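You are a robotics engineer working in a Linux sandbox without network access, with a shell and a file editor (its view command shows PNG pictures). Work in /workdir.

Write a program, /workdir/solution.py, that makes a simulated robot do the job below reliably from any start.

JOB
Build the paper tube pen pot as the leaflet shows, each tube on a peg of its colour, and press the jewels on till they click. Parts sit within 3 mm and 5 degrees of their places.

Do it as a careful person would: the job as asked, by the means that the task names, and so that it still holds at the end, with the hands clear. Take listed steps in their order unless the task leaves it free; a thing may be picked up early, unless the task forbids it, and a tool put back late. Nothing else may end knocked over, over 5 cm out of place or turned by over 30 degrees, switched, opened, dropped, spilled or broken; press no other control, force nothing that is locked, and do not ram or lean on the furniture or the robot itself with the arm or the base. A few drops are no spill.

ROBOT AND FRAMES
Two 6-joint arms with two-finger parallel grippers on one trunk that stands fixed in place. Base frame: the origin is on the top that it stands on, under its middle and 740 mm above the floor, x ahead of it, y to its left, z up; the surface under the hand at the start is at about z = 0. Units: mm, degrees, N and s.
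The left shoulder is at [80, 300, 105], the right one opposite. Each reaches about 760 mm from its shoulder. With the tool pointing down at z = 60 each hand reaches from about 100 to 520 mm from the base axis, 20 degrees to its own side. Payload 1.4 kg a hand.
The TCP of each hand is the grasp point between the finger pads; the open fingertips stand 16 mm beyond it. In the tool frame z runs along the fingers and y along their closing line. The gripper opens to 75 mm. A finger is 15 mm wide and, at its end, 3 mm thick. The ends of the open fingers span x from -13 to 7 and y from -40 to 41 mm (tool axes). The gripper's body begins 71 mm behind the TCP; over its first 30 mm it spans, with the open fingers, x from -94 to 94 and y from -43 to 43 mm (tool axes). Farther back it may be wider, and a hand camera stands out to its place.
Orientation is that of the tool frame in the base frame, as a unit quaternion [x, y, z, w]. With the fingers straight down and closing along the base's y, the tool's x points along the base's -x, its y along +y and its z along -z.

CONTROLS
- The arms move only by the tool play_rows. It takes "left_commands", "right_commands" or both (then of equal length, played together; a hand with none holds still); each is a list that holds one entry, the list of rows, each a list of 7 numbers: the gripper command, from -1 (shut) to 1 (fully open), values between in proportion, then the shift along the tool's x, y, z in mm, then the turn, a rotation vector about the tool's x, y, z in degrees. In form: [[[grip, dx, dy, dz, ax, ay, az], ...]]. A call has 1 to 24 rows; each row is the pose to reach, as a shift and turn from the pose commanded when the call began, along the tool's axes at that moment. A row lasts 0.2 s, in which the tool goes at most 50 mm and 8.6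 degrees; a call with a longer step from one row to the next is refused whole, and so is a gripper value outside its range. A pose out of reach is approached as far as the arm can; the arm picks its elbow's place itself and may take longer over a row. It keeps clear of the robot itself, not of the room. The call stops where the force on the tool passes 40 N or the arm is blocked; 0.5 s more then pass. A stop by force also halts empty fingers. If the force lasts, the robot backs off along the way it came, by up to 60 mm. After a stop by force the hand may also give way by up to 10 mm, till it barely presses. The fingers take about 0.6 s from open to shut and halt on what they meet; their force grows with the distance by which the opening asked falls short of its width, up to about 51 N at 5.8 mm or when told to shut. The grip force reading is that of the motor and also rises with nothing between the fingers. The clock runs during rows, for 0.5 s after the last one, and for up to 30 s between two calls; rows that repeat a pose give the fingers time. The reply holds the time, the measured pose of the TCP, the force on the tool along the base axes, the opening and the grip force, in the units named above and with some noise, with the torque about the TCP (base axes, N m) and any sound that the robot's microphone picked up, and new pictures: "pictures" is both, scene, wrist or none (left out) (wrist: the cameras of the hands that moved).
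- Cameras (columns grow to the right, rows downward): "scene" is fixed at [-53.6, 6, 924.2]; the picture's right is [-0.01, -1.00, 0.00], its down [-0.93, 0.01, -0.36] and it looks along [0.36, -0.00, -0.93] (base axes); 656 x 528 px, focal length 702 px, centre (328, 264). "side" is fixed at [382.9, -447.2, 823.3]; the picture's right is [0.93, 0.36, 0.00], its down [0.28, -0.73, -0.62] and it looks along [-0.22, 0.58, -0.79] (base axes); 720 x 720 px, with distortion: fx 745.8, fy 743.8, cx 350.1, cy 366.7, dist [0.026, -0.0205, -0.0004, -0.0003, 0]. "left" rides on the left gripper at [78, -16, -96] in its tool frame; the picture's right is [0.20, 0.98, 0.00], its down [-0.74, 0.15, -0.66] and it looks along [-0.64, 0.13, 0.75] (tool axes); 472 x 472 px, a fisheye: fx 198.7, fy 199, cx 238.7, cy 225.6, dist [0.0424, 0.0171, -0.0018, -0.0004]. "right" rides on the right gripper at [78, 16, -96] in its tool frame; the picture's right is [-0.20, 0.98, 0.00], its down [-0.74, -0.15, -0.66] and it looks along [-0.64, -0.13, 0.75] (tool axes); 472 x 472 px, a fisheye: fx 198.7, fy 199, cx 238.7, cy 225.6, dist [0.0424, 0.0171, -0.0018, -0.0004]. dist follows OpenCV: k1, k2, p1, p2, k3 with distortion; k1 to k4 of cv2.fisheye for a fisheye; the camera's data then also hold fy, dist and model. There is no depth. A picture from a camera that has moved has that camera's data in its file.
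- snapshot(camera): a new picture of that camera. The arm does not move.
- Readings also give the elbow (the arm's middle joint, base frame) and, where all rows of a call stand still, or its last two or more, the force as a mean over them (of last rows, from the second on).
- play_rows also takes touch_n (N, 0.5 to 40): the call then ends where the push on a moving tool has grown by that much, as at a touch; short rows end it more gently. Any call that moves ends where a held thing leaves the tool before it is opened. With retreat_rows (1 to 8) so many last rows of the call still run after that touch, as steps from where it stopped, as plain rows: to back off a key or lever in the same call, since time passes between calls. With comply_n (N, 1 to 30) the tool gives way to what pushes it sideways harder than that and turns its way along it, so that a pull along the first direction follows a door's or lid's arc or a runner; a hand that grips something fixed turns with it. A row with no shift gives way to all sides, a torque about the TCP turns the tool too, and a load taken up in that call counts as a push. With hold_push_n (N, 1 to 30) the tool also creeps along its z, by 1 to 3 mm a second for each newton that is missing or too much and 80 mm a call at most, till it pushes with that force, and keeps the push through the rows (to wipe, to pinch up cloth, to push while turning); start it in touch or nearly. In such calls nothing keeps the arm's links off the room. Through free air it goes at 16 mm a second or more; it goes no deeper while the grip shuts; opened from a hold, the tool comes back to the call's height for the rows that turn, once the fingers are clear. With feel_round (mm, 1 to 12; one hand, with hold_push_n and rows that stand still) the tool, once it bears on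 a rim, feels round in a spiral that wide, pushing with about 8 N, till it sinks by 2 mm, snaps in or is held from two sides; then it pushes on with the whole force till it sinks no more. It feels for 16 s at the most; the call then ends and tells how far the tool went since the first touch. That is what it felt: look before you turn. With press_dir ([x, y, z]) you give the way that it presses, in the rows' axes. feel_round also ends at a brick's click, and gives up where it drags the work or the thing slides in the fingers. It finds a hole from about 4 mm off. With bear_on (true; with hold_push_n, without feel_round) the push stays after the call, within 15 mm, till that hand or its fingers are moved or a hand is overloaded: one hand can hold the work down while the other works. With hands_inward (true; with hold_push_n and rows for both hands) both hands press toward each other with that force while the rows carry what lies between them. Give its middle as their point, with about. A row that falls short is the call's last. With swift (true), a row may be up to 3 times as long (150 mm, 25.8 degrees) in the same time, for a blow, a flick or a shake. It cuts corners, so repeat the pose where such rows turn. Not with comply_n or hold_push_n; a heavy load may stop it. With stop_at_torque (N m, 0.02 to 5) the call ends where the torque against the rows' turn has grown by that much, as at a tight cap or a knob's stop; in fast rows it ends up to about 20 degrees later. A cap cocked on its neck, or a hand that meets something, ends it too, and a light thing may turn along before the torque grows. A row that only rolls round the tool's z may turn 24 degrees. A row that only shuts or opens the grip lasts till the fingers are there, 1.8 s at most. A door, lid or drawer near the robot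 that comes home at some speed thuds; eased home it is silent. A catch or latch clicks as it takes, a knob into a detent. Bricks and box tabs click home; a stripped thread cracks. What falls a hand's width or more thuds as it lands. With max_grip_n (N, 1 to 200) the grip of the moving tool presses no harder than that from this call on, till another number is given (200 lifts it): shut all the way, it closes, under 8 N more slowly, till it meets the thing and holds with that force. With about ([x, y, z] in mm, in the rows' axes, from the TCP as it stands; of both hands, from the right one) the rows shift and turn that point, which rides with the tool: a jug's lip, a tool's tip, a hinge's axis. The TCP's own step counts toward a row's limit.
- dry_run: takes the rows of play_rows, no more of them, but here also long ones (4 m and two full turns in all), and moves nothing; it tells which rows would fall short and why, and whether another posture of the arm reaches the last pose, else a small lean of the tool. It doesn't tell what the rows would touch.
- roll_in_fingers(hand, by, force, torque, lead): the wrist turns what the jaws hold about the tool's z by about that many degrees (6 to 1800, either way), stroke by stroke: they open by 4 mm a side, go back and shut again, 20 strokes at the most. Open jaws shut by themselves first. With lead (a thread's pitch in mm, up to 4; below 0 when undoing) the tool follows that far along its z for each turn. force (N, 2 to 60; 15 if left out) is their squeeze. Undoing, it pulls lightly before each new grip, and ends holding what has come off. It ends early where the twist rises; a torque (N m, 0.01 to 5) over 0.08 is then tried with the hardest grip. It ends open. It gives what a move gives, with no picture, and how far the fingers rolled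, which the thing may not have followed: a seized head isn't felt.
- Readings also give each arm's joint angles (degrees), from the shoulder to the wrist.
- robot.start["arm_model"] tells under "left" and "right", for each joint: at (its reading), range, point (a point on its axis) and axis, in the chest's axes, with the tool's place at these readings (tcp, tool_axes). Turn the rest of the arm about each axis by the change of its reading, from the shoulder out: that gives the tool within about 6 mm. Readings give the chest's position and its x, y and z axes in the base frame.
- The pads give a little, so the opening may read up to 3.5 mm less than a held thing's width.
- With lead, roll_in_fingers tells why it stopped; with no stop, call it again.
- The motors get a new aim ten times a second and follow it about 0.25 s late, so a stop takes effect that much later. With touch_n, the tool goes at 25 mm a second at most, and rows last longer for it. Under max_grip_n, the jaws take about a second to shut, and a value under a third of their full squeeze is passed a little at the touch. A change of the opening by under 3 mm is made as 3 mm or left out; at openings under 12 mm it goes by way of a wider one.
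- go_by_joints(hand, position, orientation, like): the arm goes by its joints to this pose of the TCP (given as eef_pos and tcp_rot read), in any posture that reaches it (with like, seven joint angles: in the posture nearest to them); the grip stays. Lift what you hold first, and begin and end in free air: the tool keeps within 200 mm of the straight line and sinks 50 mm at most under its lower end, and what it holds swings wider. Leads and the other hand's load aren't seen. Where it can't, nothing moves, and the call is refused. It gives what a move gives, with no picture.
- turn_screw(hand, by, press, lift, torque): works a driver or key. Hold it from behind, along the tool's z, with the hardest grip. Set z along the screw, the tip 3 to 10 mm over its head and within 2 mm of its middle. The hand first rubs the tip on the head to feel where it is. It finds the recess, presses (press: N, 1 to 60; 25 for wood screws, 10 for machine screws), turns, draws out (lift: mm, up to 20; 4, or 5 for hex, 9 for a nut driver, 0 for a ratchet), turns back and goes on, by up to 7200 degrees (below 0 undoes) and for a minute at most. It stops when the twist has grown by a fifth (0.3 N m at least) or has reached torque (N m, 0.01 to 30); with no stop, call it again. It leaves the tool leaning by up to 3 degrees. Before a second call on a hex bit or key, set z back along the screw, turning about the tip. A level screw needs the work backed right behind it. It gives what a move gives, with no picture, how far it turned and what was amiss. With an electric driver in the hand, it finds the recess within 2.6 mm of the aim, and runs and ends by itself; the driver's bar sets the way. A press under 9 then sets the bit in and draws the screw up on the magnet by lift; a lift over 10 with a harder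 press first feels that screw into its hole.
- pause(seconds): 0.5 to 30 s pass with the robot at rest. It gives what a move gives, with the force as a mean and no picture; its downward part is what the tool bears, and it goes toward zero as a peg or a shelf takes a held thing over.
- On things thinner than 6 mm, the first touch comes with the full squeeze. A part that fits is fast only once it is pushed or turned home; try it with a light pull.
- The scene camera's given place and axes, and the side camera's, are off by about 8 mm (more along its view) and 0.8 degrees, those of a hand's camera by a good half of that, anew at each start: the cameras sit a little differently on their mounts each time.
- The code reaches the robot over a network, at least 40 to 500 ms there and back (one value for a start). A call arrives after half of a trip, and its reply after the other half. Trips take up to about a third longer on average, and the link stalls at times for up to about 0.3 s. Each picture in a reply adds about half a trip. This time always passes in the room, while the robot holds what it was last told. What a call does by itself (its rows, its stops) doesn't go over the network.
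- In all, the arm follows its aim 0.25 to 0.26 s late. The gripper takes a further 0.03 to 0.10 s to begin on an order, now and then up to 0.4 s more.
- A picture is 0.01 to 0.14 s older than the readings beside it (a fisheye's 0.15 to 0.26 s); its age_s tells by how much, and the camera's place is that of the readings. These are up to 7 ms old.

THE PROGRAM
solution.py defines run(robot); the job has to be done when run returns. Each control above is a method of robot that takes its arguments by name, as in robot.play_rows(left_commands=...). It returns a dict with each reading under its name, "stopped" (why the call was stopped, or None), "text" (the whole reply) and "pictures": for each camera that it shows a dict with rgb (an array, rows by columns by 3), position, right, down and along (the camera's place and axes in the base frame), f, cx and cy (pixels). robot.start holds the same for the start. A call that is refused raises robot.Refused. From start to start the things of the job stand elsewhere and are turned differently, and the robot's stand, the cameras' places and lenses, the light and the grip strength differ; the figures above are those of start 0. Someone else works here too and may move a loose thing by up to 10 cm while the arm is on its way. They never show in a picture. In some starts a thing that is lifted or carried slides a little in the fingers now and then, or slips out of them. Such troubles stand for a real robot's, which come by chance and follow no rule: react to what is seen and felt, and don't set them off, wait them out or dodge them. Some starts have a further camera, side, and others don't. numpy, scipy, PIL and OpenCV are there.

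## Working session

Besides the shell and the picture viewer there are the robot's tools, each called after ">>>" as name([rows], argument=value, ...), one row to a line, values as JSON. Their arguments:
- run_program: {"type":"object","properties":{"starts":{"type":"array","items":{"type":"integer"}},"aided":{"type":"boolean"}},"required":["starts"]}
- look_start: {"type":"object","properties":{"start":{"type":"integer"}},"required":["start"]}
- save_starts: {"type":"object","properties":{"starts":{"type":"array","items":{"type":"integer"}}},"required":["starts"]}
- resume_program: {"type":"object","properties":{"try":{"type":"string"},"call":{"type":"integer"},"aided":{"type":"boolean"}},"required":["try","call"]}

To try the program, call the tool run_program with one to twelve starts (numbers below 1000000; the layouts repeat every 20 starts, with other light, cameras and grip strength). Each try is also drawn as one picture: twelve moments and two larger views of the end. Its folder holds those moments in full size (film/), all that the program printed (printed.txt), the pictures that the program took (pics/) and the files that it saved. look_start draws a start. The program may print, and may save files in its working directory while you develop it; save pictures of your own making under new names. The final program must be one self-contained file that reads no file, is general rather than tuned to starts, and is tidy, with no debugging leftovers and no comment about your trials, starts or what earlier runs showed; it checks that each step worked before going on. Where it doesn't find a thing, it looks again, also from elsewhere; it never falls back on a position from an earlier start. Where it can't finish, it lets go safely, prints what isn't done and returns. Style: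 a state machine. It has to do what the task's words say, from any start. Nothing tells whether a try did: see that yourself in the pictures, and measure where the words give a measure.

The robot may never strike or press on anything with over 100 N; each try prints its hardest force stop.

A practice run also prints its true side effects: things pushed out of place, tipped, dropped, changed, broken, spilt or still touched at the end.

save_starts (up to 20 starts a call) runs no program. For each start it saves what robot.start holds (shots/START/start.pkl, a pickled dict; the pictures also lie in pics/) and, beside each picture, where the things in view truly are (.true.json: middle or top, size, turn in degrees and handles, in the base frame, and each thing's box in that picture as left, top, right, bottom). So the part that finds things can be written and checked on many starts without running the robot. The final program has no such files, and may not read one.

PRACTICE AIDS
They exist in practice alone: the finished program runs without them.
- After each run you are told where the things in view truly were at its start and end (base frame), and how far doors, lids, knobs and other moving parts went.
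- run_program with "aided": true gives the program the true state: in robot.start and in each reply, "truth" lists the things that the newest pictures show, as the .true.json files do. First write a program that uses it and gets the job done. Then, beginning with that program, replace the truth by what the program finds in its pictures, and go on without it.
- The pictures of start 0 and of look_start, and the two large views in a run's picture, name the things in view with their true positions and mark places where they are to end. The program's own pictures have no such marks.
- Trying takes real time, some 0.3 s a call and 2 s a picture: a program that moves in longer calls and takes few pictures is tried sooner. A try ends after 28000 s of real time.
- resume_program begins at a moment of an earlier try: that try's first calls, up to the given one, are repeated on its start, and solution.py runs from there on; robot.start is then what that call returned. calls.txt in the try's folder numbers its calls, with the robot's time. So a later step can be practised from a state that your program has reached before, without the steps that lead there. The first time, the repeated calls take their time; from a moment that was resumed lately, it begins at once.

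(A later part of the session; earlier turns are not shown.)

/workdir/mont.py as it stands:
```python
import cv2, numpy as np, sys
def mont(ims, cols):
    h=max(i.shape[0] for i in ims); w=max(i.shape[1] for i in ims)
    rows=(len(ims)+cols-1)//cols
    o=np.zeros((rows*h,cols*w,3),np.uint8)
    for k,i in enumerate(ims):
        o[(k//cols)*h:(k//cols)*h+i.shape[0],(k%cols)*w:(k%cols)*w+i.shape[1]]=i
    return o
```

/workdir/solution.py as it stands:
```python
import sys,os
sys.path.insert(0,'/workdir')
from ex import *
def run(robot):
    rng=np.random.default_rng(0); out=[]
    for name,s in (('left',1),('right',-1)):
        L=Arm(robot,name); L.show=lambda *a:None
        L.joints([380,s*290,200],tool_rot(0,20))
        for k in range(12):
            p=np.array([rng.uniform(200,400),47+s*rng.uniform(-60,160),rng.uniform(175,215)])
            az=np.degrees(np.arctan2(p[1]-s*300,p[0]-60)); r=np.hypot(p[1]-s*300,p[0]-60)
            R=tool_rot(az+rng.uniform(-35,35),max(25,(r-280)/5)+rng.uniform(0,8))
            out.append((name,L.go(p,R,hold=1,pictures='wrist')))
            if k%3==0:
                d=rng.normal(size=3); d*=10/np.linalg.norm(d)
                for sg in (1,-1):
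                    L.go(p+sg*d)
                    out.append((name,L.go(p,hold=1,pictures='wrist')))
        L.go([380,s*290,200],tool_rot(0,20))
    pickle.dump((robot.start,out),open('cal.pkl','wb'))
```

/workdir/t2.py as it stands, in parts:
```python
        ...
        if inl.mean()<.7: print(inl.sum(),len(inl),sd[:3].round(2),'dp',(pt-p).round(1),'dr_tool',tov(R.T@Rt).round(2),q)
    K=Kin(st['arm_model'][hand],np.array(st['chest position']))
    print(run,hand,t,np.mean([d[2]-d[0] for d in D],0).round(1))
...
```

```bash
cd /workdir
cat > p1_core.py <<'E'
import copy

import cv2
import numpy as np
from scipy.optimize import least_squares
from scipy.spatial.transform import Rotation

# The kit, in mm, in the mat's frame: origin on the table under the pot's middle,
# u toward the leaflet, v to the left, z up.
MAT_Z = 8.0
MAT_U, MAT_V = (-80.0, 220.0), (-254.0, 254.0)
GRID_U, GRID_V, GRID = (-50.0, 200.0), (-215.0, 235.0), 50.0
BASE_HALF, BASE_Z = 60.0, 18.0
PEG_RING, PEG_Z = 41.0, 50.0
TUBE_R, TUBE_BORE, TUBE_LEN = 9.8, 7.6, 90.0
TIP_Z = 16.0
UP = np.array([0.0, 0.0, 1.0])
DOWN = np.diag([-1.0, 1.0, -1.0])

# Outline of the open fingers as the left hand's camera sees it (tool axes).
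FINGER_OUTLINE = np.array([
    [[7.5, -50.9, -29.7], [7.4, -44.1, -13.1], [6.7, -39.6, 14.5],
     [5.5, -37.5, 16.0], [-3.4, -37.1, 16.0], [-21.3, -37.2, -3.9]],
    [[-18.5, 37.6, 1.3], [-5.0, 37.6, 16.2], [5.4, 37.5, 16.0],
     [6.8, 39.4, 14.6], [7.8, 43.2, -13.0], [7.8, 49.5, -28.2]]])


class Trouble(Exception):
    """A step did not work."""


# ---------------------------------------------------------------- geometry

def turn(vector):
    return Rotation.from_rotvec(np.asarray(vector, float), degrees=True).as_matrix()


def turn_of(matrix):
    return Rotation.from_matrix(matrix).as_rotvec(degrees=True)


def pose(place, axes=np.eye(3)):
    out = np.eye(4)
    out[:3, :3], out[:3, 3] = axes, place
    return out


def inverse(t):
    return pose(-t[:3, :3].T @ t[:3, 3], t[:3, :3].T)


def apply(t, points):
    return np.asarray(points, float) @ t[:3, :3].T + t[:3, 3]


def shifted(t, by):
    return pose(t[:3, 3] + by, t[:3, :3])


def nudged(t, by):
    """Shift by[:3] and turn by[3:] about the pose's own origin, along the outer axes."""
    return pose(t[:3, 3] + by[:3], turn(by[3:]) @ t[:3, :3])


def gap(a, b):
    """The nudge that takes pose a to pose b."""
    return np.r_[b[:3, 3] - a[:3, 3], turn_of(b[:3, :3] @ a[:3, :3].T)]


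def tool_axes(heading, pitch):
    """Fingers down and leaning by pitch toward heading, closing level."""
    return turn([0, 0, heading]) @ turn([0, -pitch, 0]) @ DOWN


def unit(v):
    return v / (np.linalg.norm(v, axis=-1, keepdims=True) + 1e-12)


def circle(radius, z=0.0, count=24, start=0.0):
    a = np.radians(start) + np.arange(count) * 2 * np.pi / count
    return np.stack([radius * np.cos(a), radius * np.sin(a), np.full(count, z)], -1)


def wrap(angle, period=360.0):
    return (angle + period / 2) % period - period / 2


# ---------------------------------------------------------------- cameras

def sample(image, pixels):
    pixels = np.asarray(pixels, np.float32)
    flat = pixels.reshape(-1, 2)
    padded = np.vstack([flat, np.zeros((1000 - len(flat) % 1000, 2), np.float32)])
    out = cv2.remap(image, padded.reshape(-1, 1000, 2), None, cv2.INTER_LINEAR)
    out = out.reshape((-1,) + image.shape[2:])[:len(flat)]
    return out.reshape(pixels.shape[:-1] + image.shape[2:])


class View:
    """A picture with its lens and the camera's pose."""

    def __init__(self, picture):
        self.rgb = picture["rgb"].astype(np.float32)
        axes = np.array([picture["right"], picture["down"], picture["along"]], float).T
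        self.pose = pose(picture["position"], Rotation.from_matrix(axes).as_matrix())
        self.focal = np.array([picture["f"], picture.get("fy", picture["f"])])
        self.centre = np.array([picture["cx"], picture["cy"]])
        self.dist = np.r_[picture.get("dist", []), np.zeros(5)][:5]
        self.fisheye = picture.get("model") == "fisheye"

    def at(self, new_pose):
        other = copy.copy(self)
        other.pose = new_pose
        return other

    @property
    def eye(self):
        return self.pose[:3, 3]

    def _bend(self, x, y):
        k, r2 = self.dist, x * x + y * y
        return (1 + r2 * (k[0] + r2 * (k[1] + r2 * k[4])),
                2 * k[2] * x * y + k[3] * (r2 + 2 * x * x),
                k[2] * (r2 + 2 * y * y) + 2 * k[3] * x * y)

    def _stretch(self, angle):
        k, a2 = self.dist, np.minimum(angle * angle, 2.5)
        return 1 + a2 * (k[0] + a2 * (k[1] + a2 * (k[2] + a2 * k[3])))

    def project(self, points):
        v = (np.asarray(points, float) - self.eye) @ self.pose[:3, :3]
        if self.fisheye:
            r = np.hypot(v[..., 0], v[..., 1]) + 1e-9
            angle = np.arctan2(r, v[..., 2])
            flat = v[..., :2] * (angle * self._stretch(angle) / r)[..., None]
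        else:
            x, y = v[..., 0] / v[..., 2], v[..., 1] / v[..., 2]
            gain, dx, dy = self._bend(x, y)
            flat = np.stack([x * gain + dx, y * gain + dy], -1)
        return flat * self.focal + self.centre

    def own_rays(self, pixels):
        flat = (np.asarray(pixels, float) - self.centre) / self.focal
        if self.fisheye:
            angle = r = np.hypot(flat[..., 0], flat[..., 1]) + 1e-9
            for _ in range(8):
                angle = r / self._stretch(angle)
            return np.concatenate([flat * (np.sin(angle) / r)[..., None], np.cos(angle)[..., None]], -1)
        x, y = flat[..., 0], flat[..., 1]
        for _ in range(6):
            gain, dx, dy = self._bend(x, y)
            x, y = (flat[..., 0] - dx) / gain, (flat[..., 1] - dy) / gain
        return unit(np.stack([x, y, np.ones_like(x)], -1))

    def on_level(self, pixels, z):
        rays = self.own_rays(pixels) @ self.pose[:3, :3].T
        return self.eye + rays * ((z - self.eye[2]) / np.minimum(rays[..., 2], -1e-3))[..., None]

    def shows(self, pixels):
        size = np.array(self.rgb.shape[1::-1])
        inside = ((pixels > 2) & (pixels < size - 3)).all(-1)
        if self.fisheye:
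            inside &= np.linalg.norm(pixels - self.centre, axis=-1) < 0.49 * size[0]
        return inside

    def colours(self, points):
        return sample(self.rgb, self.project(points))


# ---------------------------------------------------------------- where a camera is, by the mat's grid

def is_mat_blue(c):
    r, g, b = c[..., 0], c[..., 1], c[..., 2]
    return (b > 1.25 * r + 4) & (g > 1.1 * r) & (b > 1.1 * g) & (g - r > 0.25 * (b - r))


def on_open_mat(p, margin=0.0):
    u, v = p[..., 0], p[..., 1]
    return ((u > MAT_U[0] + margin) & (u < MAT_U[1] - margin) & (np.abs(v) < MAT_V[1] - margin)
            & (np.maximum(np.abs(u), np.abs(v)) > BASE_HALF - 3))


class GridMarks:
    """The thin light lines on blue in one picture, as rays in the camera's axes."""

    def __init__(self, view):
        smooth = cv2.GaussianBlur(view.rgb, (0, 0), 0.8)
        light = np.log(cv2.GaussianBlur(view.rgb @ np.float32([0.6, 0.4, 0]), (0, 0), 1.0) + 12)
        d1, d2 = np.float32([[-0.5, 0, 0.5]]), np.float32([[1, -2, 1]])
        gx, gy, xx, yy = (cv2.filter2D(light, -1, k) for k in (d1, d1.T, d2, d2.T))
        xy = cv2.filter2D(gx, -1, d1.T)
        bend = (xx + yy) / 2 - np.hypot((xx - yy) / 2, xy)
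        at = np.nonzero(bend < -0.02)
        angle = 0.5 * np.arctan2(-2 * xy[at], (yy - xx)[at])
        normal = np.stack([np.cos(angle), np.sin(angle)], -1)
        step = -((gx[at] * normal[:, 0] + gy[at] * normal[:, 1]) / bend[at])[:, None] * normal
        pixels = np.stack(at[::-1], -1) + step
        a, b, mid = (sample(smooth, pixels + s * normal) for s in (2.7, -2.7, 0))
        good = ((np.abs(step).max(1) < 0.55) & is_mat_blue(a) & is_mat_blue(b)
                & (mid[:, 0] > np.maximum(a[:, 0], b[:, 0]) + 3)
                & (np.abs(np.log((a[:, 2] + 5) / (b[:, 2] + 5))) < 0.2))
        pixels, normal = pixels[good], normal[good]
        self.count = len(pixels)
        self.rays = np.array([view.own_rays(pixels + s) for s in (0, 0.5 * normal, normal[:, ::-1] * [0.5, -0.5])])
        blue = cv2.erode(is_mat_blue(smooth).astype(np.uint8), np.ones((3, 3), np.uint8))
        self.blue = view.own_rays(np.argwhere(blue[::6, ::6])[:, ::-1] * 6.0)

    @staticmethod
    def hits(places, axes, rays):
        v = rays @ np.swapaxes(axes, 1, 2)
        return v * ((MAT_Z - places[:, 2:3]) / np.minimum(v[..., 2], -0.01))[..., None]

    def settle(self, places, axes, scales, count=None):
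        """Pull several guesses of the camera's pose onto the grid; rate each."""
        rays = self.rays[:, np.linspace(0, self.count - 1, min(count or self.count, self.count)).astype(int)]
        prior = np.diag([15.0 ** -2] * 3 + [5.0 ** -2] * 3)
        x = np.zeros((len(places), 6))
        for scale in scales:
            p, r = places + x[:, :3], turn(x[:, 3:]) @ axes
            v, across, along = (self.hits(p, r, k) for k in rays)
            across, along, spot = 2 * (across - v), 2 * (along - v), p[:, None] + v
            runs_u = np.abs(along[..., 0]) > np.abs(along[..., 1])
            value, step_a, step_b, reach = (np.where(runs_u, k[..., 1], k[..., 0]) for k in (spot, across, along, v))
            first, last = (np.where(runs_u, GRID_V[i], GRID_U[i]) for i in (0, 1))
            line = np.clip(first + np.round((value - first) / GRID) * GRID, first, last)
            per_pixel = np.hypot(step_a, step_b) + 1e-6
            miss = (value - line) / per_pixel
            slope = np.stack([~runs_u, runs_u, -reach / v[..., 2]], -1)
            jac = np.concatenate([slope, np.radians(np.cross(v, slope))], -1) / per_pixel[..., None]
            usable = on_open_mat(spot, 13) & (np.abs(step_b) < 0.45 * np.hypot(along[..., 0], along[..., 1]))
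            weighted = np.swapaxes(jac * (4 * usable / (1 + (miss / scale) ** 2) ** 2)[..., None], 1, 2)
            info = weighted @ jac + prior
            x = x - np.linalg.solve(info, weighted @ miss[..., None] + (x @ prior)[..., None])[..., 0]
        p, r = places + x[:, :3], turn(x[:, 3:]) @ axes
        return p, r, (usable & (np.abs(miss) < 0.8)).mean(1), info

    def blue_share(self, places, axes):
        return on_open_mat(places[:, None] + self.hits(places, axes, self.blue), -4).mean(1)

    def best(self, places, axes, handicap=0.0):
        """(pose, covariance) of the guess that fits best, or None."""
        if self.count < 80:
            return None
        p, r, share, _ = self.settle(places, axes, (6, 6, 4, 3, 2, 1.2, 0.8), 250)
        k = np.argmax(share + self.blue_share(p, r) - (handicap(p, r) if handicap else 0))
        p, r, share, info = self.settle(p[k:k + 1], r[k:k + 1], (1.5, 1, 0.7, 0.6, 0.6))
        if share[0] < 0.55 or share[0] * self.count < 70:
            return None
        return pose(p[0], r[0]), np.linalg.inv(info[0])


def find_mat(view):
    """The mat's pose in the base frame, from a fixed camera; None if it isn't seen."""
    marks = GridMarks(view)
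    if marks.count < 150:
        return None
    eye, axes = view.eye[None], view.pose[None, :3, :3]
    spots, _, ahead = (eye + marks.hits(eye, axes, k)[0] for k in marks.rays)
    along = ahead - spots
    heading = np.degrees(np.angle(np.exp(4j * np.arctan2(along[:, 1], along[:, 0])).sum())) / 4
    guesses = []
    for quarter in range(4):
        r = turn([0, 0, heading + 90 * quarter])
        own, runs = spots @ r, np.abs(along @ r)
        middle = np.median(own, 0)
        origin = []
        for i, first in enumerate((GRID_U[0], GRID_V[0])):
            phase = np.angle(np.exp(2j * np.pi * own[runs[:, i] < runs[:, 1 - i], i] / GRID).sum())
            zero = phase * GRID / (2 * np.pi) - first
            origin.append(zero + GRID * (np.round((middle[i] - zero) / GRID) + np.arange(-5, 6)))
        guesses += [pose(r @ [u, v, 0], r) for u in origin[0] for v in origin[1]]
    eyes = np.array([inverse(g) @ view.pose for g in guesses])
    eyes = eyes[np.argsort(-marks.blue_share(eyes[:, :3, 3], eyes[:, :3, :3]))[:12]]
    found = marks.best(eyes[:, :3, 3], eyes[:, :3, :3])
    if found is None:
        return None
    mat = view.pose @ inverse(found[0])
    middle = view.on_level(view.at(found[0]).project([70, 0, MAT_Z]), MAT_Z)
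    level = turn([0, 0, np.degrees(np.arctan2(mat[1, 0], mat[0, 0]))])
    return pose(middle - level @ [70, 0, MAT_Z], level)


def locate(view, pivot, wide):
    """The camera's true pose near view.pose, which is mostly wrong by a turn about pivot."""
    angles = np.array([-6, -3, 0, 3, 6.0]) if wide else np.array([-1.5, 0, 1.5])
    turns = turn(np.stack(np.meshgrid(angles, angles, angles), -1).reshape(-1, 3))
    places, axes = pivot + turns @ (view.eye - pivot), turns @ view.pose[:3, :3]
    own_pivot = apply(inverse(view.pose), pivot)
    marks = GridMarks(view)

    def handicap(p, r):
        return (np.linalg.norm(p + r @ own_pivot - pivot, axis=1) / (250.0 if wide else 60.0)) ** 2

    found = marks.best(places, axes, handicap)
    if found is not None and wide:
        steps = np.array([[u, v, 0] for u in (0, -GRID, GRID) for v in (0, -GRID, GRID)])
        found = marks.best(found[0][:3, 3] + steps, np.tile(found[0][:3, :3], (9, 1, 1)), handicap)
    return found


def fit_mount(view, mirror):
    """The hand camera's true pose on the tool, from the open fingers' outline in view."""
    spots, runs = [], []
    for finger in FINGER_OUTLINE * [1, mirror, 1]:
        for a, b in zip(finger[:-1], finger[1:]):
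            count = int(np.clip(np.linalg.norm(b - a) / 1.5, 3, 10))
            spots.append(a + (np.arange(count)[:, None] + 0.5) / count * (b - a))
            runs.append(np.tile(unit(b - a), (count, 1)))
    spots, runs = np.vstack(spots), np.vstack(runs)
    normal = mirror * unit(view.project(spots + 0.1 * runs) - view.project(spots))[:, ::-1] * [1, -1]
    light = cv2.GaussianBlur(view.rgb.max(2), (0, 0), 0.6)
    logs = np.log(light + 10)
    wide = np.arange(-12, 12.1, 1.0)
    tries = np.stack(np.meshgrid(wide, wide, np.arange(-15, 15.1, 3)), -1).reshape(-1, 3) @ view.pose[:3, :3].T
    pixels = view.project(spots[None] - tries[:, None])
    rating = np.clip(sample(logs, pixels + 1.5 * normal) - sample(logs, pixels - 1.5 * normal), -0.3, 0.5).mean(1)
    x = np.r_[tries[np.argmax(rating)], 0, 0, 0]
    steps = np.arange(-2.5, 2.51, 0.25)
    for _ in range(3):
        pixels = view.at(nudged(view.pose, x)).project(spots)
        profile = sample(light, pixels[:, None] + steps[:, None] * normal[:, None])
        rise = np.maximum(np.diff(profile, axis=1), 0) ** 2
        edge = pixels + ((rise * (steps[1:] - 0.125)).sum(1) / (rise.sum(1) + 1e-6))[:, None] * normal
        weight = np.clip((profile[:, -1] - profile[:, 0]) / 25, 0, 1)

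        def misses(y):
            off = ((view.at(nudged(view.pose, y)).project(spots) - edge) * normal).sum(1)
            return np.r_[weight * off / 0.3, y[:3] / 20, y[3:] / 0.2]

        x = least_squares(misses, x, loss="cauchy").x
    return nudged(view.pose, x), rating.max()
E
cat > p2_arm.py <<'E'


# ---------------------------------------------------------------- arms

class Chain:
    """An arm's links, from the robot's arm model, in the base frame."""

    def __init__(self, model, chest):
        used = [i for i, (low, high) in enumerate(model["range"]) if high > low]
        self.range = np.array(model["range"], float)[used]
        self.at = np.array(model["at"], float)[used]
        self.points = np.array(model["point"], float)[used] + chest
        self.axes = unit(np.array(model["axis"], float)[used])
        self.tool = pose(np.array(model["tcp"]) + chest,
                         Rotation.from_matrix(np.array(model["tool_axes"]).T).as_matrix())
        self.used = used
        self.square = np.array([0, 0, 90, 90, 90, 0.0])
        tool, p, a = self.forward(self.square)
        self.foot = p[0]
        self.signs = np.sign([a[0, 2], a[1, 1], a[2, 1], a[3, 1], a[4, 0], a[5, 2]])
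        wrist = np.array([p[5, 0], p[5, 1], p[4, 2]])
        self.wrist = apply(inverse(tool), wrist)
        self.shoulder, self.upper, self.fore, self.neck = (
            complex(d[0], d[2]) for d in (p[1] - p[0], p[2] - p[1], p[3] - p[2], wrist - p[3]))

    def forward(self, joints):
        """Tool pose, and a point and the axis of each joint."""
        t, points, axes = np.eye(4), [], []
        for point, axis, angle in zip(self.points, self.axes, joints - self.at):
            points.append(apply(t, point))
            axes.append(t[:3, :3] @ axis)
            r = cv2.Rodrigues(axis * np.radians(angle))[0]
            t = t @ pose(point - r @ point, r)
        return t @ self.tool, np.array(points), np.array(axes)

    def solve(self, tools):
        """For tool poses: joint angles, degrees to the nearest limit, and elbow, forearm's end and wrist."""
        wrist = tools[:, :3, 3] + tools[:, :3, :3] @ self.wrist
        d = wrist - self.foot
        swing = np.arctan2(d[:, 1], d[:, 0])
        own = turn(np.degrees(-swing)[:, None] * UP) @ tools[:, :3, :3] @ DOWN
        pitch = np.arctan2(own[:, 0, 2], own[:, 2, 2])
        lean = -np.arcsin(np.clip(own[:, 1, 2], -1, 1))
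        roll = np.arctan2(own[:, 1, 0], own[:, 1, 1])
        end = np.hypot(d[:, 0], d[:, 1]) + 1j * d[:, 2] - self.neck * np.exp(-1j * pitch)
        span = end - self.shoulder
        cosine = (abs(span) ** 2 + abs(self.upper) ** 2 - abs(self.fore) ** 2) / (2 * abs(span) * abs(self.upper))
        upper = abs(self.upper) * np.exp(1j * (np.angle(span) + np.arccos(np.clip(cosine, -1, 1))))
        first, second = -np.angle(upper / self.upper), -np.angle((span - upper) / self.fore)
        turns = np.stack([swing, first, second - first, pitch - second, lean, roll], -1)
        joints = self.square + self.signs * np.degrees(turns)
        room = np.minimum(joints - self.range[:, 0], self.range[:, 1] - joints).min(1)
        room = np.where(np.abs(cosine) < 0.98, room, -90.0)
        elbow, end = (self.foot + np.stack([k.real * np.cos(swing), k.real * np.sin(swing), k.imag], -1)
                      for k in (self.shoulder + upper, end))
        return joints, room, np.stack([elbow, end, wrist], 1)


class Drift:
    """How the tool's true pose departs from the read one, learnt from the hand's pictures."""

    SPREAD = np.r_[[1.5] * 6, [0.4] * 3, [2.0] * 3, [2.0] * 3, [10.0] * 3, [0.8] * 3]
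    LOCAL = np.diag([0.8 ** 2] * 3 + [0.15 ** 2] * 3)
    PLAY = np.diag([0.5 ** 2] * 3 + [0.1 ** 2] * 3)

    def __init__(self, chain):
        self.chain, self.seen, self.weights = chain, [], None

    def _terms(self, read):
        joints = self.chain.solve(read[None])[0][0]
        _, points, axes = self.chain.forward(joints)
        place, r, eye, none = read[:3, 3], read[:3, :3], np.eye(3), np.zeros((3, 3))
        by_joint = np.hstack([np.radians(np.cross(axes, place - points)), axes])
        sag = by_joint[1:4] * np.linalg.norm((place - points[1:4])[:, :2], axis=1)[:, None] / 200
        columns = np.vstack([by_joint, sag, np.hstack([r.T, none]), np.hstack([none, r.T]), np.hstack([eye, none]),
                             np.hstack([np.radians(np.cross(eye, place - [280, 0, 0])), eye])])
        return columns.T * self.SPREAD, joints

    def _link(self, terms, joints):
        near = np.exp(-(((joints[:, None] - self.joints[None]) / 18.0) ** 2).sum(-1) / 2)
        return terms @ self.terms.T + np.kron(near, self.LOCAL)

    def learn(self, read, true, doubt):
        self.seen = self.seen[-39:] + [(*self._terms(read), gap(read, true), doubt + self.PLAY)]
        self.terms = np.vstack([s[0] for s in self.seen])
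        self.joints = np.array([s[1] for s in self.seen])
        link = self._link(self.terms, self.joints)
        for i, s in enumerate(self.seen):
            link[6 * i:6 * i + 6, 6 * i:6 * i + 6] += s[3]
        self.weights = np.linalg.solve(link, np.concatenate([s[2] for s in self.seen]))

    def error(self, read):
        if self.weights is None:
            return np.zeros(6)
        terms, joints = self._terms(read)
        return self._link(terms, joints[None]) @ self.weights

    def true_of(self, read):
        return nudged(read, self.error(read))

    def read_of(self, true):
        read = true
        for _ in range(3):
            read = nudged(true, -self.error(read))
        return read


class Arm:
    """One arm, moved by true tool poses in the mat's frame."""

    def __init__(self, robot, name):
        self.robot, self.name = robot, name
        self.side = 1 if name == "left" else -1
        self.chain = Chain(robot.start["arm_model"][name], np.array(robot.start["chest position"]))
        self.drift = Drift(self.chain)
        self.mat = np.eye(4)
        self.reply = robot.start
        self.command = self.read
        self.grip = 1.0
        self.given_mount = self.mount = inverse(self.read) @ View(robot.start["pictures"][name]).pose
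        self.tool = self.read

    def reading(self, what):
        return self.reply[f"{self.name}_{what}"]

    @property
    def read(self):
        return pose(self.reading("eef_pos"), Rotation.from_quat(self.reading("tcp_rot")).as_matrix())

    def command_for(self, tool):
        return self.drift.read_of(self.mat @ tool)

    def play(self, commands, opening=None, speed=35.0, rest=0, look=False, **options):
        """Run through commands (base frame, as read); returns why it was stopped, if it was."""
        if opening is not None:
            self.grip = float(np.clip(opening / 37.5 - 1, -1, 1))
        stations, last = [], self.command
        for goal in commands:
            d = gap(last, goal)
            count = int(max(1, np.ceil(np.linalg.norm(d[:3]) / speed), np.ceil(np.linalg.norm(d[3:]) / 7)))
            stations += [nudged(last, d * k / count) for k in range(1, count + 1)]
            last = goal
        stations += [last] * (rest if stations else max(rest, 1))
        while stations:
            now, stations = stations[:24], stations[24:]
            steps = [inverse(self.command) @ t for t in now]
            rows = [[self.grip, *map(float, t[:3, 3]), *map(float, turn_of(t[:3, :3]))] for t in steps]
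            self.reply = self.robot.play_rows(**{f"{self.name}_commands": [rows]}, **options,
                                              pictures="wrist" if look and not stations else "none")
            self.command = now[-1]
            if self.reply["stopped"]:
                self.command = self.read
                break
        self.tool = inverse(self.mat) @ self.drift.true_of(self.read)
        return self.reply["stopped"]

    def go(self, *tools, **options):
        return self.play([self.command_for(t) for t in tools], **options)

    def step(self, tool, **options):
        """A short move, reckoned from where the tool is now known to be."""
        return self.play([self.mat @ nudged(inverse(self.mat) @ self.command, gap(self.tool, tool))], **options)

    def picture(self):
        if self.name not in self.reply.get("pictures", {}):
            self.reply = self.robot.snapshot(camera=self.name)
        return View(self.reply["pictures"][self.name])

    def see(self):
        """The hand's newest picture, posed by the grid, which also corrects self.tool; None if the grid is lost."""
        view = self.picture()
        read = view.pose @ inverse(self.given_mount)
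        guess = inverse(self.mat) @ self.drift.true_of(read)
        view = view.at(guess @ self.mount)
        found = locate(view, guess[:3, 3], wide=False) if len(self.drift.seen) > 1 else None
        found = found or locate(view, guess[:3, 3], wide=True)
        if found is None:
            return None
        tool = found[0] @ inverse(self.mount)
        lever = np.eye(6)
        lever[:3, 3:] = np.radians(np.cross(np.eye(3), tool[:3, 3] - found[0][:3, 3])).T
        carry = np.kron(np.eye(2), self.mat[:3, :3]) @ lever
        self.drift.learn(read, self.mat @ tool, 2 * carry @ found[1] @ carry.T)
        self.surprise, self.doubt = gap(guess, tool), np.sqrt(np.diag(lever @ found[1] @ lever.T))
        self.tool = tool
        return view.at(found[0])
E
cat > build.sh <<'E'
#!/bin/sh
cd /workdir; cat p[0-9]_*.py > pot.py
E
chmod +x build.sh; ./build.sh
cat > dbg.py <<'E'
import cv2, json, pickle, numpy as np
from mont import mont
np.set_printoptions(suppress=True,linewidth=200,precision=2)
def load(f):
    d=json.load(open(f+'.json')); d['rgb']=cv2.imread(f+'.png')[...,::-1].copy(); return d
def save(f,rgb): cv2.imwrite(f,np.ascontiguousarray(np.clip(rgb,0,255).astype(np.uint8)[...,::-1]))
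def big(v,sc=2,gam=.75): return (255*(np.clip(cv2.resize(v.rgb,None,fx=sc,fy=sc,interpolation=cv2.INTER_CUBIC),0,255)/255)**gam).astype(np.uint8)
def dots(im,uv,col,sc=2,r=0):
    for p in np.reshape(uv,(-1,2)):
        if np.isfinite(p).all() and abs(p).max()<3000: cv2.circle(im,tuple(np.round((p+.5)*sc-.5).astype(int).tolist()),r,col,-1 if r==0 else 1)
def ortho(v,u0,u1,v0,v1,z,res):
    X,Y=np.meshgrid(np.arange(u1,u0,-res),np.arange(v1,v0,-res),indexing='ij')
    uv=v.project(np.stack([X,Y,np.full(X.shape,z,float)],-1)).astype(np.float32)
    return np.clip(cv2.remap(v.rgb,uv[...,0],uv[...,1],cv2.INTER_CUBIC),0,255).astype(np.uint8)
def label(im,t): cv2.putText(im,str(t),(5,20),0,.6,(255,0,0),2); return im
def start(s): return pickle.load(open(f'/workdir/shots/{s}/start.pkl','rb'))
def truth(s):
    import glob; th={}
    for f in glob.glob(f'/workdir/shots/{s}/pics/*.true.json'):
        for t in json.load(open(f))['things']: th[(t['name'],tuple(t['centre']))]=t
    return list(th.values())
E
cat > t1.py <<'E'
from pot import *
from dbg import *
import time
ims=[]
for s in range(20):
    st=start(s); d=[t for t in truth(s) if 'divider' in t['name']][0]
    r=turn([0,0,d['yaw']+90]); T=pose(np.array(d['centre'])*[1,1,0]-r@[120,0,0],r)
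    o=[]
    for cam in('scene','side'):
        v=View(st['pictures'][cam]); t=time.time(); m=find_mat(v)
        o.append(None if m is None else gap(T,m)[[0,1,5]].round(1))
        if cam=='scene':
            v=v.at(inverse(m)@v.pose); f=locate(v,np.array([70,0,0.]),False); v=v.at(f[0]); ims.append(label(ortho(v,-110,330,-290,290,8,1.5),s))
    c=Chain(st['arm_model']['right'],np.array(st['chest position'])); q=np.array([20,10,80,60,70,30.])
    print(s,o,round(time.time()-t,2),np.abs(c.solve(c.forward(q)[0][None])[0]-q).max().round(2))
save('v/a.png',mont(ims,5))
E
python3 t1.py
```

```text
0 [array([17.1, 11.8, -0.2]), array([13.1, 14.1, -0.5])] 0.04 0.01
1 [array([20.1,  9.5,  0.2]), array([-0.3, -6.3,  0.3])] 0.04 0.01
2 [array([ -6.9, -14.9,   0.5]), array([-6.6,  9.9,  0.3])] 0.04 0.01
3 [array([-3. , -0.3,  0.3]), array([-6.9,  8.2,  0.2])] 0.03 0.01
4 [array([10. ,  3.1, -0.3]), array([0.7, 3.3, 0.3])] 0.04 0.01
5 [array([ 4.3, 15. ,  0.2]), array([ 4. , 18.5,  0.7])] 0.04 0.02
6 [array([20.8, -5.1,  0.6]), None] 0.03 0.01
7 [array([-2.2, 11.4, -0.2]), array([-6. ,  4.2, -0.5])] 0.06 0.01
8 [array([-12.1,  14.9,   0.5]), array([-9.5,  8.9, -0.1])] 0.05 0.01
9 [array([-3.7, -9.7,  1. ]), array([  7.9, -27.8,  -0.2])] 0.03 0.01
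10 [array([ 4. ,  2.7, -0.6]), array([  4.1, -16.9,   0.2])] 0.04 0.01
11 [array([11.5,  7.9,  0.1]), array([12.6, -9.7, -0.4])] 0.04 0.01
12 [array([11.1, -7.6,  0.1]), array([16.9,  4.4,  0.2])] 0.03 0.01
13 [array([-1.6,  5.4, -0.2]), array([ 6.7, -4.3, -0.2])] 0.04 0.01
14 [array([ 6.5,  0.3, -0.5]), array([ 1.8, -9.8, -0.2])] 0.03 0.01
15 [array([ 0.8, -2.1, -0.5]), array([ -2.1, -22. ,   0.1])] 0.03 0.01
16 [array([-2.5, -4.8, -1. ]), array([-0.8, 16.6,  0.3])] 0.04 0.01
17 [array([5.6, 1.9, 0.5]), array([-2.7, -3.1,  0.1])] 0.05 0.01
18 [array([-11.1,  10.3,  -0.1]), None] 0.03 0.0
19 [array([-4. ,  6.2, -0.1]), array([ 4.9, -5.3, -0.1])] 0.03 0.01
```

View /workdir/v/a.png

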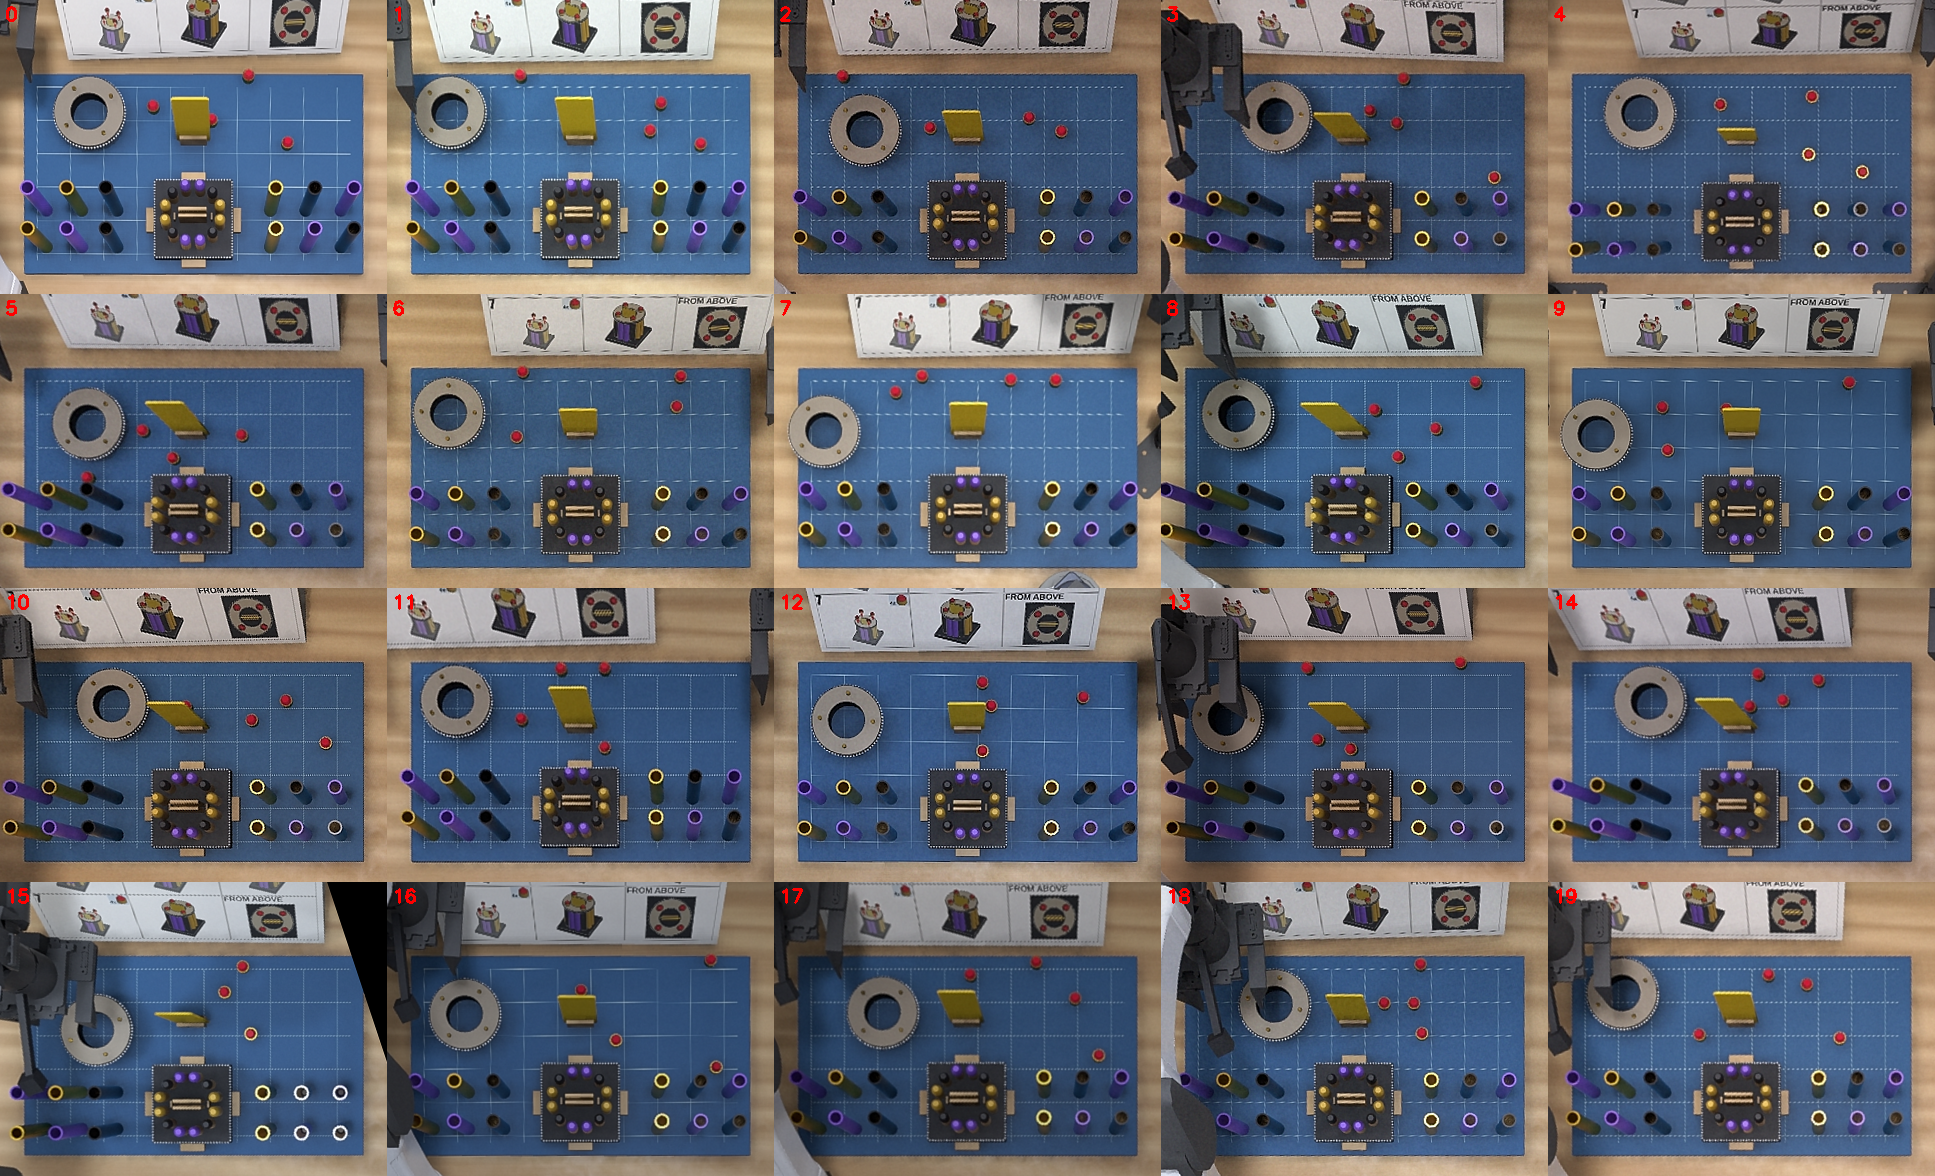

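```bash
cd /workdir; python3 - <<'E'
s=open('p1_core.py').read()
s=s.replace('''    middle = view.on_level(view.at(found[0]).project([70, 0, MAT_Z]), MAT_Z)
    level = turn([0, 0, np.degrees(np.arctan2(mat[1, 0], mat[0, 0]))])
    return pose(middle - level @ [70, 0, MAT_Z], level)''','''    level = turn([0, 0, np.degrees(np.arctan2(mat[1, 0], mat[0, 0]))])
    return pose((view.eye - level @ found[0][:3, 3]) * [1, 1, 0], level)''')
open('p1_core.py','w').write(s)
s=open('p2_arm.py').read()
s=s.replace('''    def see(self):
        """The hand's newest picture, posed by the grid, which also corrects self.tool; None if the grid is lost."""
        view = self.picture()
''','''    def calibrate(self, views):
        """Find the camera's place on the tool in pictures of the open fingers, then learn from them."""
        mean = views[0].at(self.given_mount)
        mean.rgb = np.mean([v.rgb for v in views], 0)
        self.mount, rating = fit_mount(mean, self.side)
        return rating > 0.3 and any([self.see(v) for v in views])

    def see(self, view=None):
        """The hand's newest picture, posed by the grid, which also corrects self.tool; None if the grid is lost."""
        view = view or self.picture()
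''')
open('p2_arm.py','w').write(s)
E
./build.sh; python3 t1.py | cut -c1-40 | tr '\n' ' '
cat > ex2.py <<'E'
from pot import *
import pickle
np.set_printoptions(suppress=True,linewidth=200,precision=1)
LOG=[]
def rep(a,tag,goal=None,v=None):
    r=a.reply
    print(f"{tag:10s} t={r['time_s']:.0f} tool={a.tool[:3,3]} "+(f"miss={gap(goal,a.tool)} " if goal is not None else '')+(f"surp={a.surprise} " if v is not None else '')+f"F={a.reading('contact_force')} op={a.reading('opening')} gf={a.reading('grip_force')} stop={r['stopped']}", [l for l in r['text'].split('\n') if not l.startswith(('left','right','chest','time'))] or '')
    if v is not None:
        v2=copy.copy(v); v2.rgb=v.rgb.astype(np.uint8); LOG.append((tag,v2,a.tool.copy(),a.reading('opening')))
def look(a,tag,goal=None):
    v=a.see()
    if v is None: print(tag,'LOST'); v=a.picture().at(a.tool@a.mount)
    rep(a,tag,goal,v); return v
def dump(): pickle.dump(LOG,open('log.pkl','wb'))
def az(a,p):
    d=np.array(p)-apply(inverse(a.mat),a.chain.foot); return np.degrees(np.arctan2(d[1],d[0]))
def setup(robot,names=('left','right')):
    mat=find_mat(View(robot.start['pictures']['scene'])); arms={}
    for n in names:
        a=arms[n]=Arm(robot,n); a.mat=mat; s=a.side; vs=[]
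        a.go(pose(apply(inverse(mat),[370,s*298,190]),mat[:3,:3].T@tool_axes(0,18)))
        for p,dh,pi in (([110,s*200,190],0,20),([30,s*170,185],-s*25,18),([20,s*50,190],s*10,25)):
            a.go(pose(p,tool_axes(az(a,p)+dh,pi)),rest=1,look=True); vs.append(a.picture())
        print(a.calibrate(vs),gap(a.given_mount,a.mount))
        p=[110,s*230,200]; a.go(pose(p,tool_axes(az(a,p),22)))
    return arms
E
cat > solution.py <<'E'
import sys,os
sys.path.insert(0,'/workdir')
from ex2 import *
def run(robot):
    a=setup(robot,('left',))['left']
    for spot,ang in (([15,168,0],105),([-40,221,0],75)):
        spot=np.array(spot,float)
        R=tool_axes(az(a,spot),22)
        g=pose(spot+[0,0,96],R)
        t=shifted(g,[0,0,40]); a.go(shifted(g,[0,0,100]),t,opening=40,rest=1,look=True); look(a,'above',t)
        a.step(g,speed=20,rest=1,look=True); look(a,'around',g)
        a.step(g,rest=1,look=True); look(a,'around2',g)
        a.play([],opening=0,rest=3,max_grip_n=10,look=True); look(a,'shut',g)
        held=inverse(a.tool)@pose(spot+[0,0,8]); print(held[:3,3])
        t=shifted(a.tool,[0,0,15]); a.step(t,speed=10,rest=1,look=True); look(a,'lift15',t)
        t=shifted(a.tool,[0,0,45]); a.step(t,speed=15,rest=1,look=True); look(a,'lift60',t)
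        peg=41*np.array([np.cos(np.radians(ang)),np.sin(np.radians(ang)),0])
        Rp=turn([0,0,az(a,peg)-az(a,spot)])
        at=lambda z:pose(peg+[0,0,z],Rp)@inverse(held)
        a.go(shifted(a.tool,[0,0,50]),at(118),rest=1,look=True); look(a,'over',at(118))
        a.go(at(60),speed=20,rest=1,look=True); look(a,'hover',at(60))
        a.step(at(56),rest=1,look=True); look(a,'hover2',at(56))
        a.step(at(32),speed=8,touch_n=6,rest=1,look=True); look(a,'down',at(32))
        a.play([],opening=32,rest=3,look=True); look(a,'open')
        t=shifted(a.tool,[0,0,50]); a.step(t,speed=20,rest=1,look=True); look(a,'up',t)
        a.go(shifted(a.tool,[0,0,20]))
    dump()
E
```

```text
0 [array([ 4.6,  1.3, -0.2]), array([11. 1 [array([-4.8,  5.7,  0.2]), array([1.3 2 [array([-7.9, -3.7,  0.5]), array([ 0. 3 [array([-4.2, -2.8,  0.3]), array([-4. 4 [array([-3.1,  3.5, -0.3]), array([0.4 5 [array([-1.8,  0. ,  0.2]), array([8.6 6 [array([3.9, 4.3, 0.6]), None] 0.04 0. 7 [array([-4.2,  1.3, -0.2]), array([-0. 8 [array([-2.1,  6.5,  0.5]), array([-2. 9 [array([7.4, 5.7, 1. ]), array([-6.6,  10 [array([ 0.6, -1.4, -0.6]), array([ 0 11 [array([-2.4,  0.9,  0.1]), array([-6 12 [array([ 5.8, -3.7,  0.1]), array([ 2 13 [array([ 3.6,  9.4, -0.2]), array([-4 14 [array([ 3.3, -2.9, -0.5]), array([-4 15 [array([-1.2,  1.4, -0.5]), array([-1 16 [array([-1.7, -2.6, -1. ]), array([3. 17 [array([1.8, 2.2, 0.5]), array([-0.8, 18 [array([-1.7,  7.6, -0.1]), None] 0.0 19 [array([ 4.3,  6.2, -0.1]), array([   
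```

>>> run_program(starts=[0])

```text
start 0: the program ran to its end; ended at 61 s after 31 calls; force stops 0; side effects: none; picture: runs/007_start0/film.png
truly, at the start (base frame, mm): gold paper tube middle [254.0, 215.0, 53.0], turned -90.0 degrees; black paper tube middle [199.0, 162.0, 53.0], turned -90.0 degrees; purple paper tube middle [199.0, -121.0, 53.0], turned -90.0 degrees; purple paper tube middle [254.0, 268.0, 53.0], turned -90.0 degrees; black paper tube middle [254.0, -121.0, 53.0], turned -90.0 degrees; gold paper tube middle [199.0, 268.0, 53.0], turned -90.0 degrees; gold paper tube middle [199.0, -68.0, 53.0], turned -90.0 degrees; black paper tube middle [199.0, -174.0, 53.0], turned -90.0 degrees; purple paper tube middle [254.0, -174.0, 53.0], turned -90.0 degrees; purple paper tube middle [199.0, 215.0, 53.0], turned -90.0 degrees; black paper tube middle [254.0, 162.0, 53.0], turned -90.0 degrees; gold paper tube middle [254.0, -68.0, 53.0], turned -90.0 degrees; glitter rim middle [393.0, 200.0, 20.0], turned -102.0 degrees; pot divider middle [359.0, 47.0, 68.0], turned -90.0 degrees; red jewel middle [406.0, 107.0, 16.0], turned -178.0 degrees; red jewel middle [452.0, -35.0, 16.0], turned 99.0 degrees
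truly, at the end (base frame, mm): gold paper tube middle [226.0, 86.0, 67.0], turned -118.0 degrees; black paper tube middle [199.0, 162.0, 53.0], turned -90.0 degrees; purple paper tube middle [199.0, -121.0, 53.0], turned -90.0 degrees; purple paper tube middle [254.0, 268.0, 53.0], turned -90.0 degrees; black paper tube middle [254.0, -121.0, 53.0], turned -90.0 degrees; gold paper tube middle [247.0, 86.0, 67.0], turned -125.0 degrees; gold paper tube middle [199.0, -68.0, 53.0], turned -90.0 degrees; black paper tube middle [199.0, -174.0, 53.0], turned -90.0 degrees; purple paper tube middle [254.0, -174.0, 53.0], turned -90.0 degrees; purple paper tube middle [199.0, 215.0, 53.0], turned -90.0 degrees; black paper tube middle [254.0, 162.0, 53.0], turned -90.0 degrees; gold paper tube middle [254.0, -68.0, 53.0], turned -90.0 degrees; glitter rim middle [393.0, 200.0, 20.0], turned -102.0 degrees; pot divider middle [359.0, 47.0, 68.0], turned -90.0 degrees; red jewel middle [406.0, 107.0, 16.0], turned -178.0 degrees; red jewel middle [452.0, -35.0, 16.0], turned 99.0 degrees
l=[ -9.7  39.2 143.1] miss=[-0.1  0.2 -0.7 -0.1  0.1 -0.3] surp=[ 0.2  0.3 -0.1  0.  -0.   0. ] F=[-0.5, 0.7, 0.4] op=18.3 gf=11.1 stop=None 
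down       t=30 tool=[-10.2  38.8 120.1] miss=[-0.6 -0.2  0.3 -0.2  0.3  0.2] surp=[ 0.2 -0.2  0.2 -0.1  0.   0.1] F=[0.1, -0.2, -0.5] op=18.3 gf=11.7 stop=None 
open       t=32 tool=[-10.4  39.4 119.8] surp=[ 0.4  0.   0.1 -0.   0.   0.1] F=[0.8, -0.3, 0.9] op=32.3 gf=0.1 stop=None 
up         t=33 tool=[ -9.3  37.5 169. ] miss=[ 1.1 -1.9 -0.8 -0.3 -0.5 -0.1] surp=[ 0.5  0.3  0.2 -0.1 -0.   0.1] F=[-0.5, 0.7, 0.7] op=32.3 gf=0.0 stop=None 
above      t=37 tool=[-41.  222.  136.2] miss=[-1.   1.   0.2  0.2 -0.   0.1] surp=[-0.2  0.5  0.4  0.  -0.1  0. ] F=[1.5, -0.8, 1.2] op=40.3 gf=0.1 stop=None 
around     t=39 tool=[-39.5 220.1 107.9] miss=[ 0.5 -0.9 11.9 -0.2  0.   0.3] surp=[ 0.   0.   0.1 -0.1  0.1 -0. ] F=[2.4, -0.6, 5.4] op=40.3 gf=0.1 stop=None 
around2    t=40 tool=[-39.6 220.  107.7] miss=[ 0.4 -1.  11.7 -0.2  0.   0.4] surp=[ 0.  -0.  -0.2 -0.1  0.   0. ] F=[2.7, -1.7, 5.9] op=40.3 gf=0.1 stop=None 
shut       t=43 tool=[-39.7 219.  107.3] miss=[ 0.3 -2.  11.3 -0.8 -0.2  0.6] surp=[-0.2 -0.2  0.  -0.   0.   0.1] F=[2.9, -1.2, 8.0] op=18.3 gf=9.6 stop=None 
[38.4  3.3 91.6]
lift15     t=45 tool=[-39.8 218.9 120.4] miss=[-0.1 -0.1 -2.   0.1  0.  -0.1] surp=[ 0.1  0.2 -0.4 -0.   0.   0.1] F=[-0.6, -0.5, -0.8] op=18.3 gf=10.0 stop=None 
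lift60     t=47 tool=[-40.1 220.  165.9] miss=[-0.3  1.1  0.5  0.4 -0.1 -0.7] surp=[-0.3 -0.3  0.2 -0.   0.  -0.2] F=[-0.1, -0.7, -1.0] op=18.3 gf=9.8 stop=None 
over       t=50 tool=[ 10.5  37.9 239.5] miss=[ 0.8  0.1 22.1  0.  -0.3  0.7] surp=[ 0.3  0.4  0.4  0.  -0.2  0.1] F=[-0.2, -0.3, -0.7] op=18.3 gf=9.8 stop=None 
hover      t=52 tool=[ 10.9  37.5 180.8] miss=[ 1.3 -0.3 21.5  0.1 -0.2  0.7] surp=[ 0.9  0.   0.4  0.  -0.1  0.2] F=[1.1, -0.4, 0.5] op=18.3 gf=10.0 stop=None 
hover2     t=53 tool=[  8.9  37.9 155.7] miss=[-0.8  0.1  0.4 -0.2  0.  -0.3] surp=[-0.2 -0.1  0.1  0.1 -0.1 -0.1] F=[0.8, -0.5, 1.2] op=18.3 gf=10.4 stop=None 
down       t=55 tool=[  9.4  37.7 131.9] miss=[-0.3 -0.1  0.5 -0.1  0.3 -0.2] surp=[-0.8 -0.3 -0.2  0.  -0.  -0.1] F=[-1.0, -1.4, 0.0] op=18.3 gf=9.7 stop=None 
open       t=57 tool=[  9.6  37.6 131.7] surp=[-0.5 -0.1 -0.1  0.  -0.  -0.1] F=[-0.6, -0.5, -0.3] op=32.1 gf=0.0 stop=None 
up         t=59 tool=[  9.4  37.7 182.2] miss=[-0.2  0.   0.5 -0.1 -0.1  0. ] surp=[-0.  -0.  -0.3 -0.  -0.1 -0. ] F=[-0.5, 0.7, -0.9] op=32.1 gf=0.0 stop=None
```

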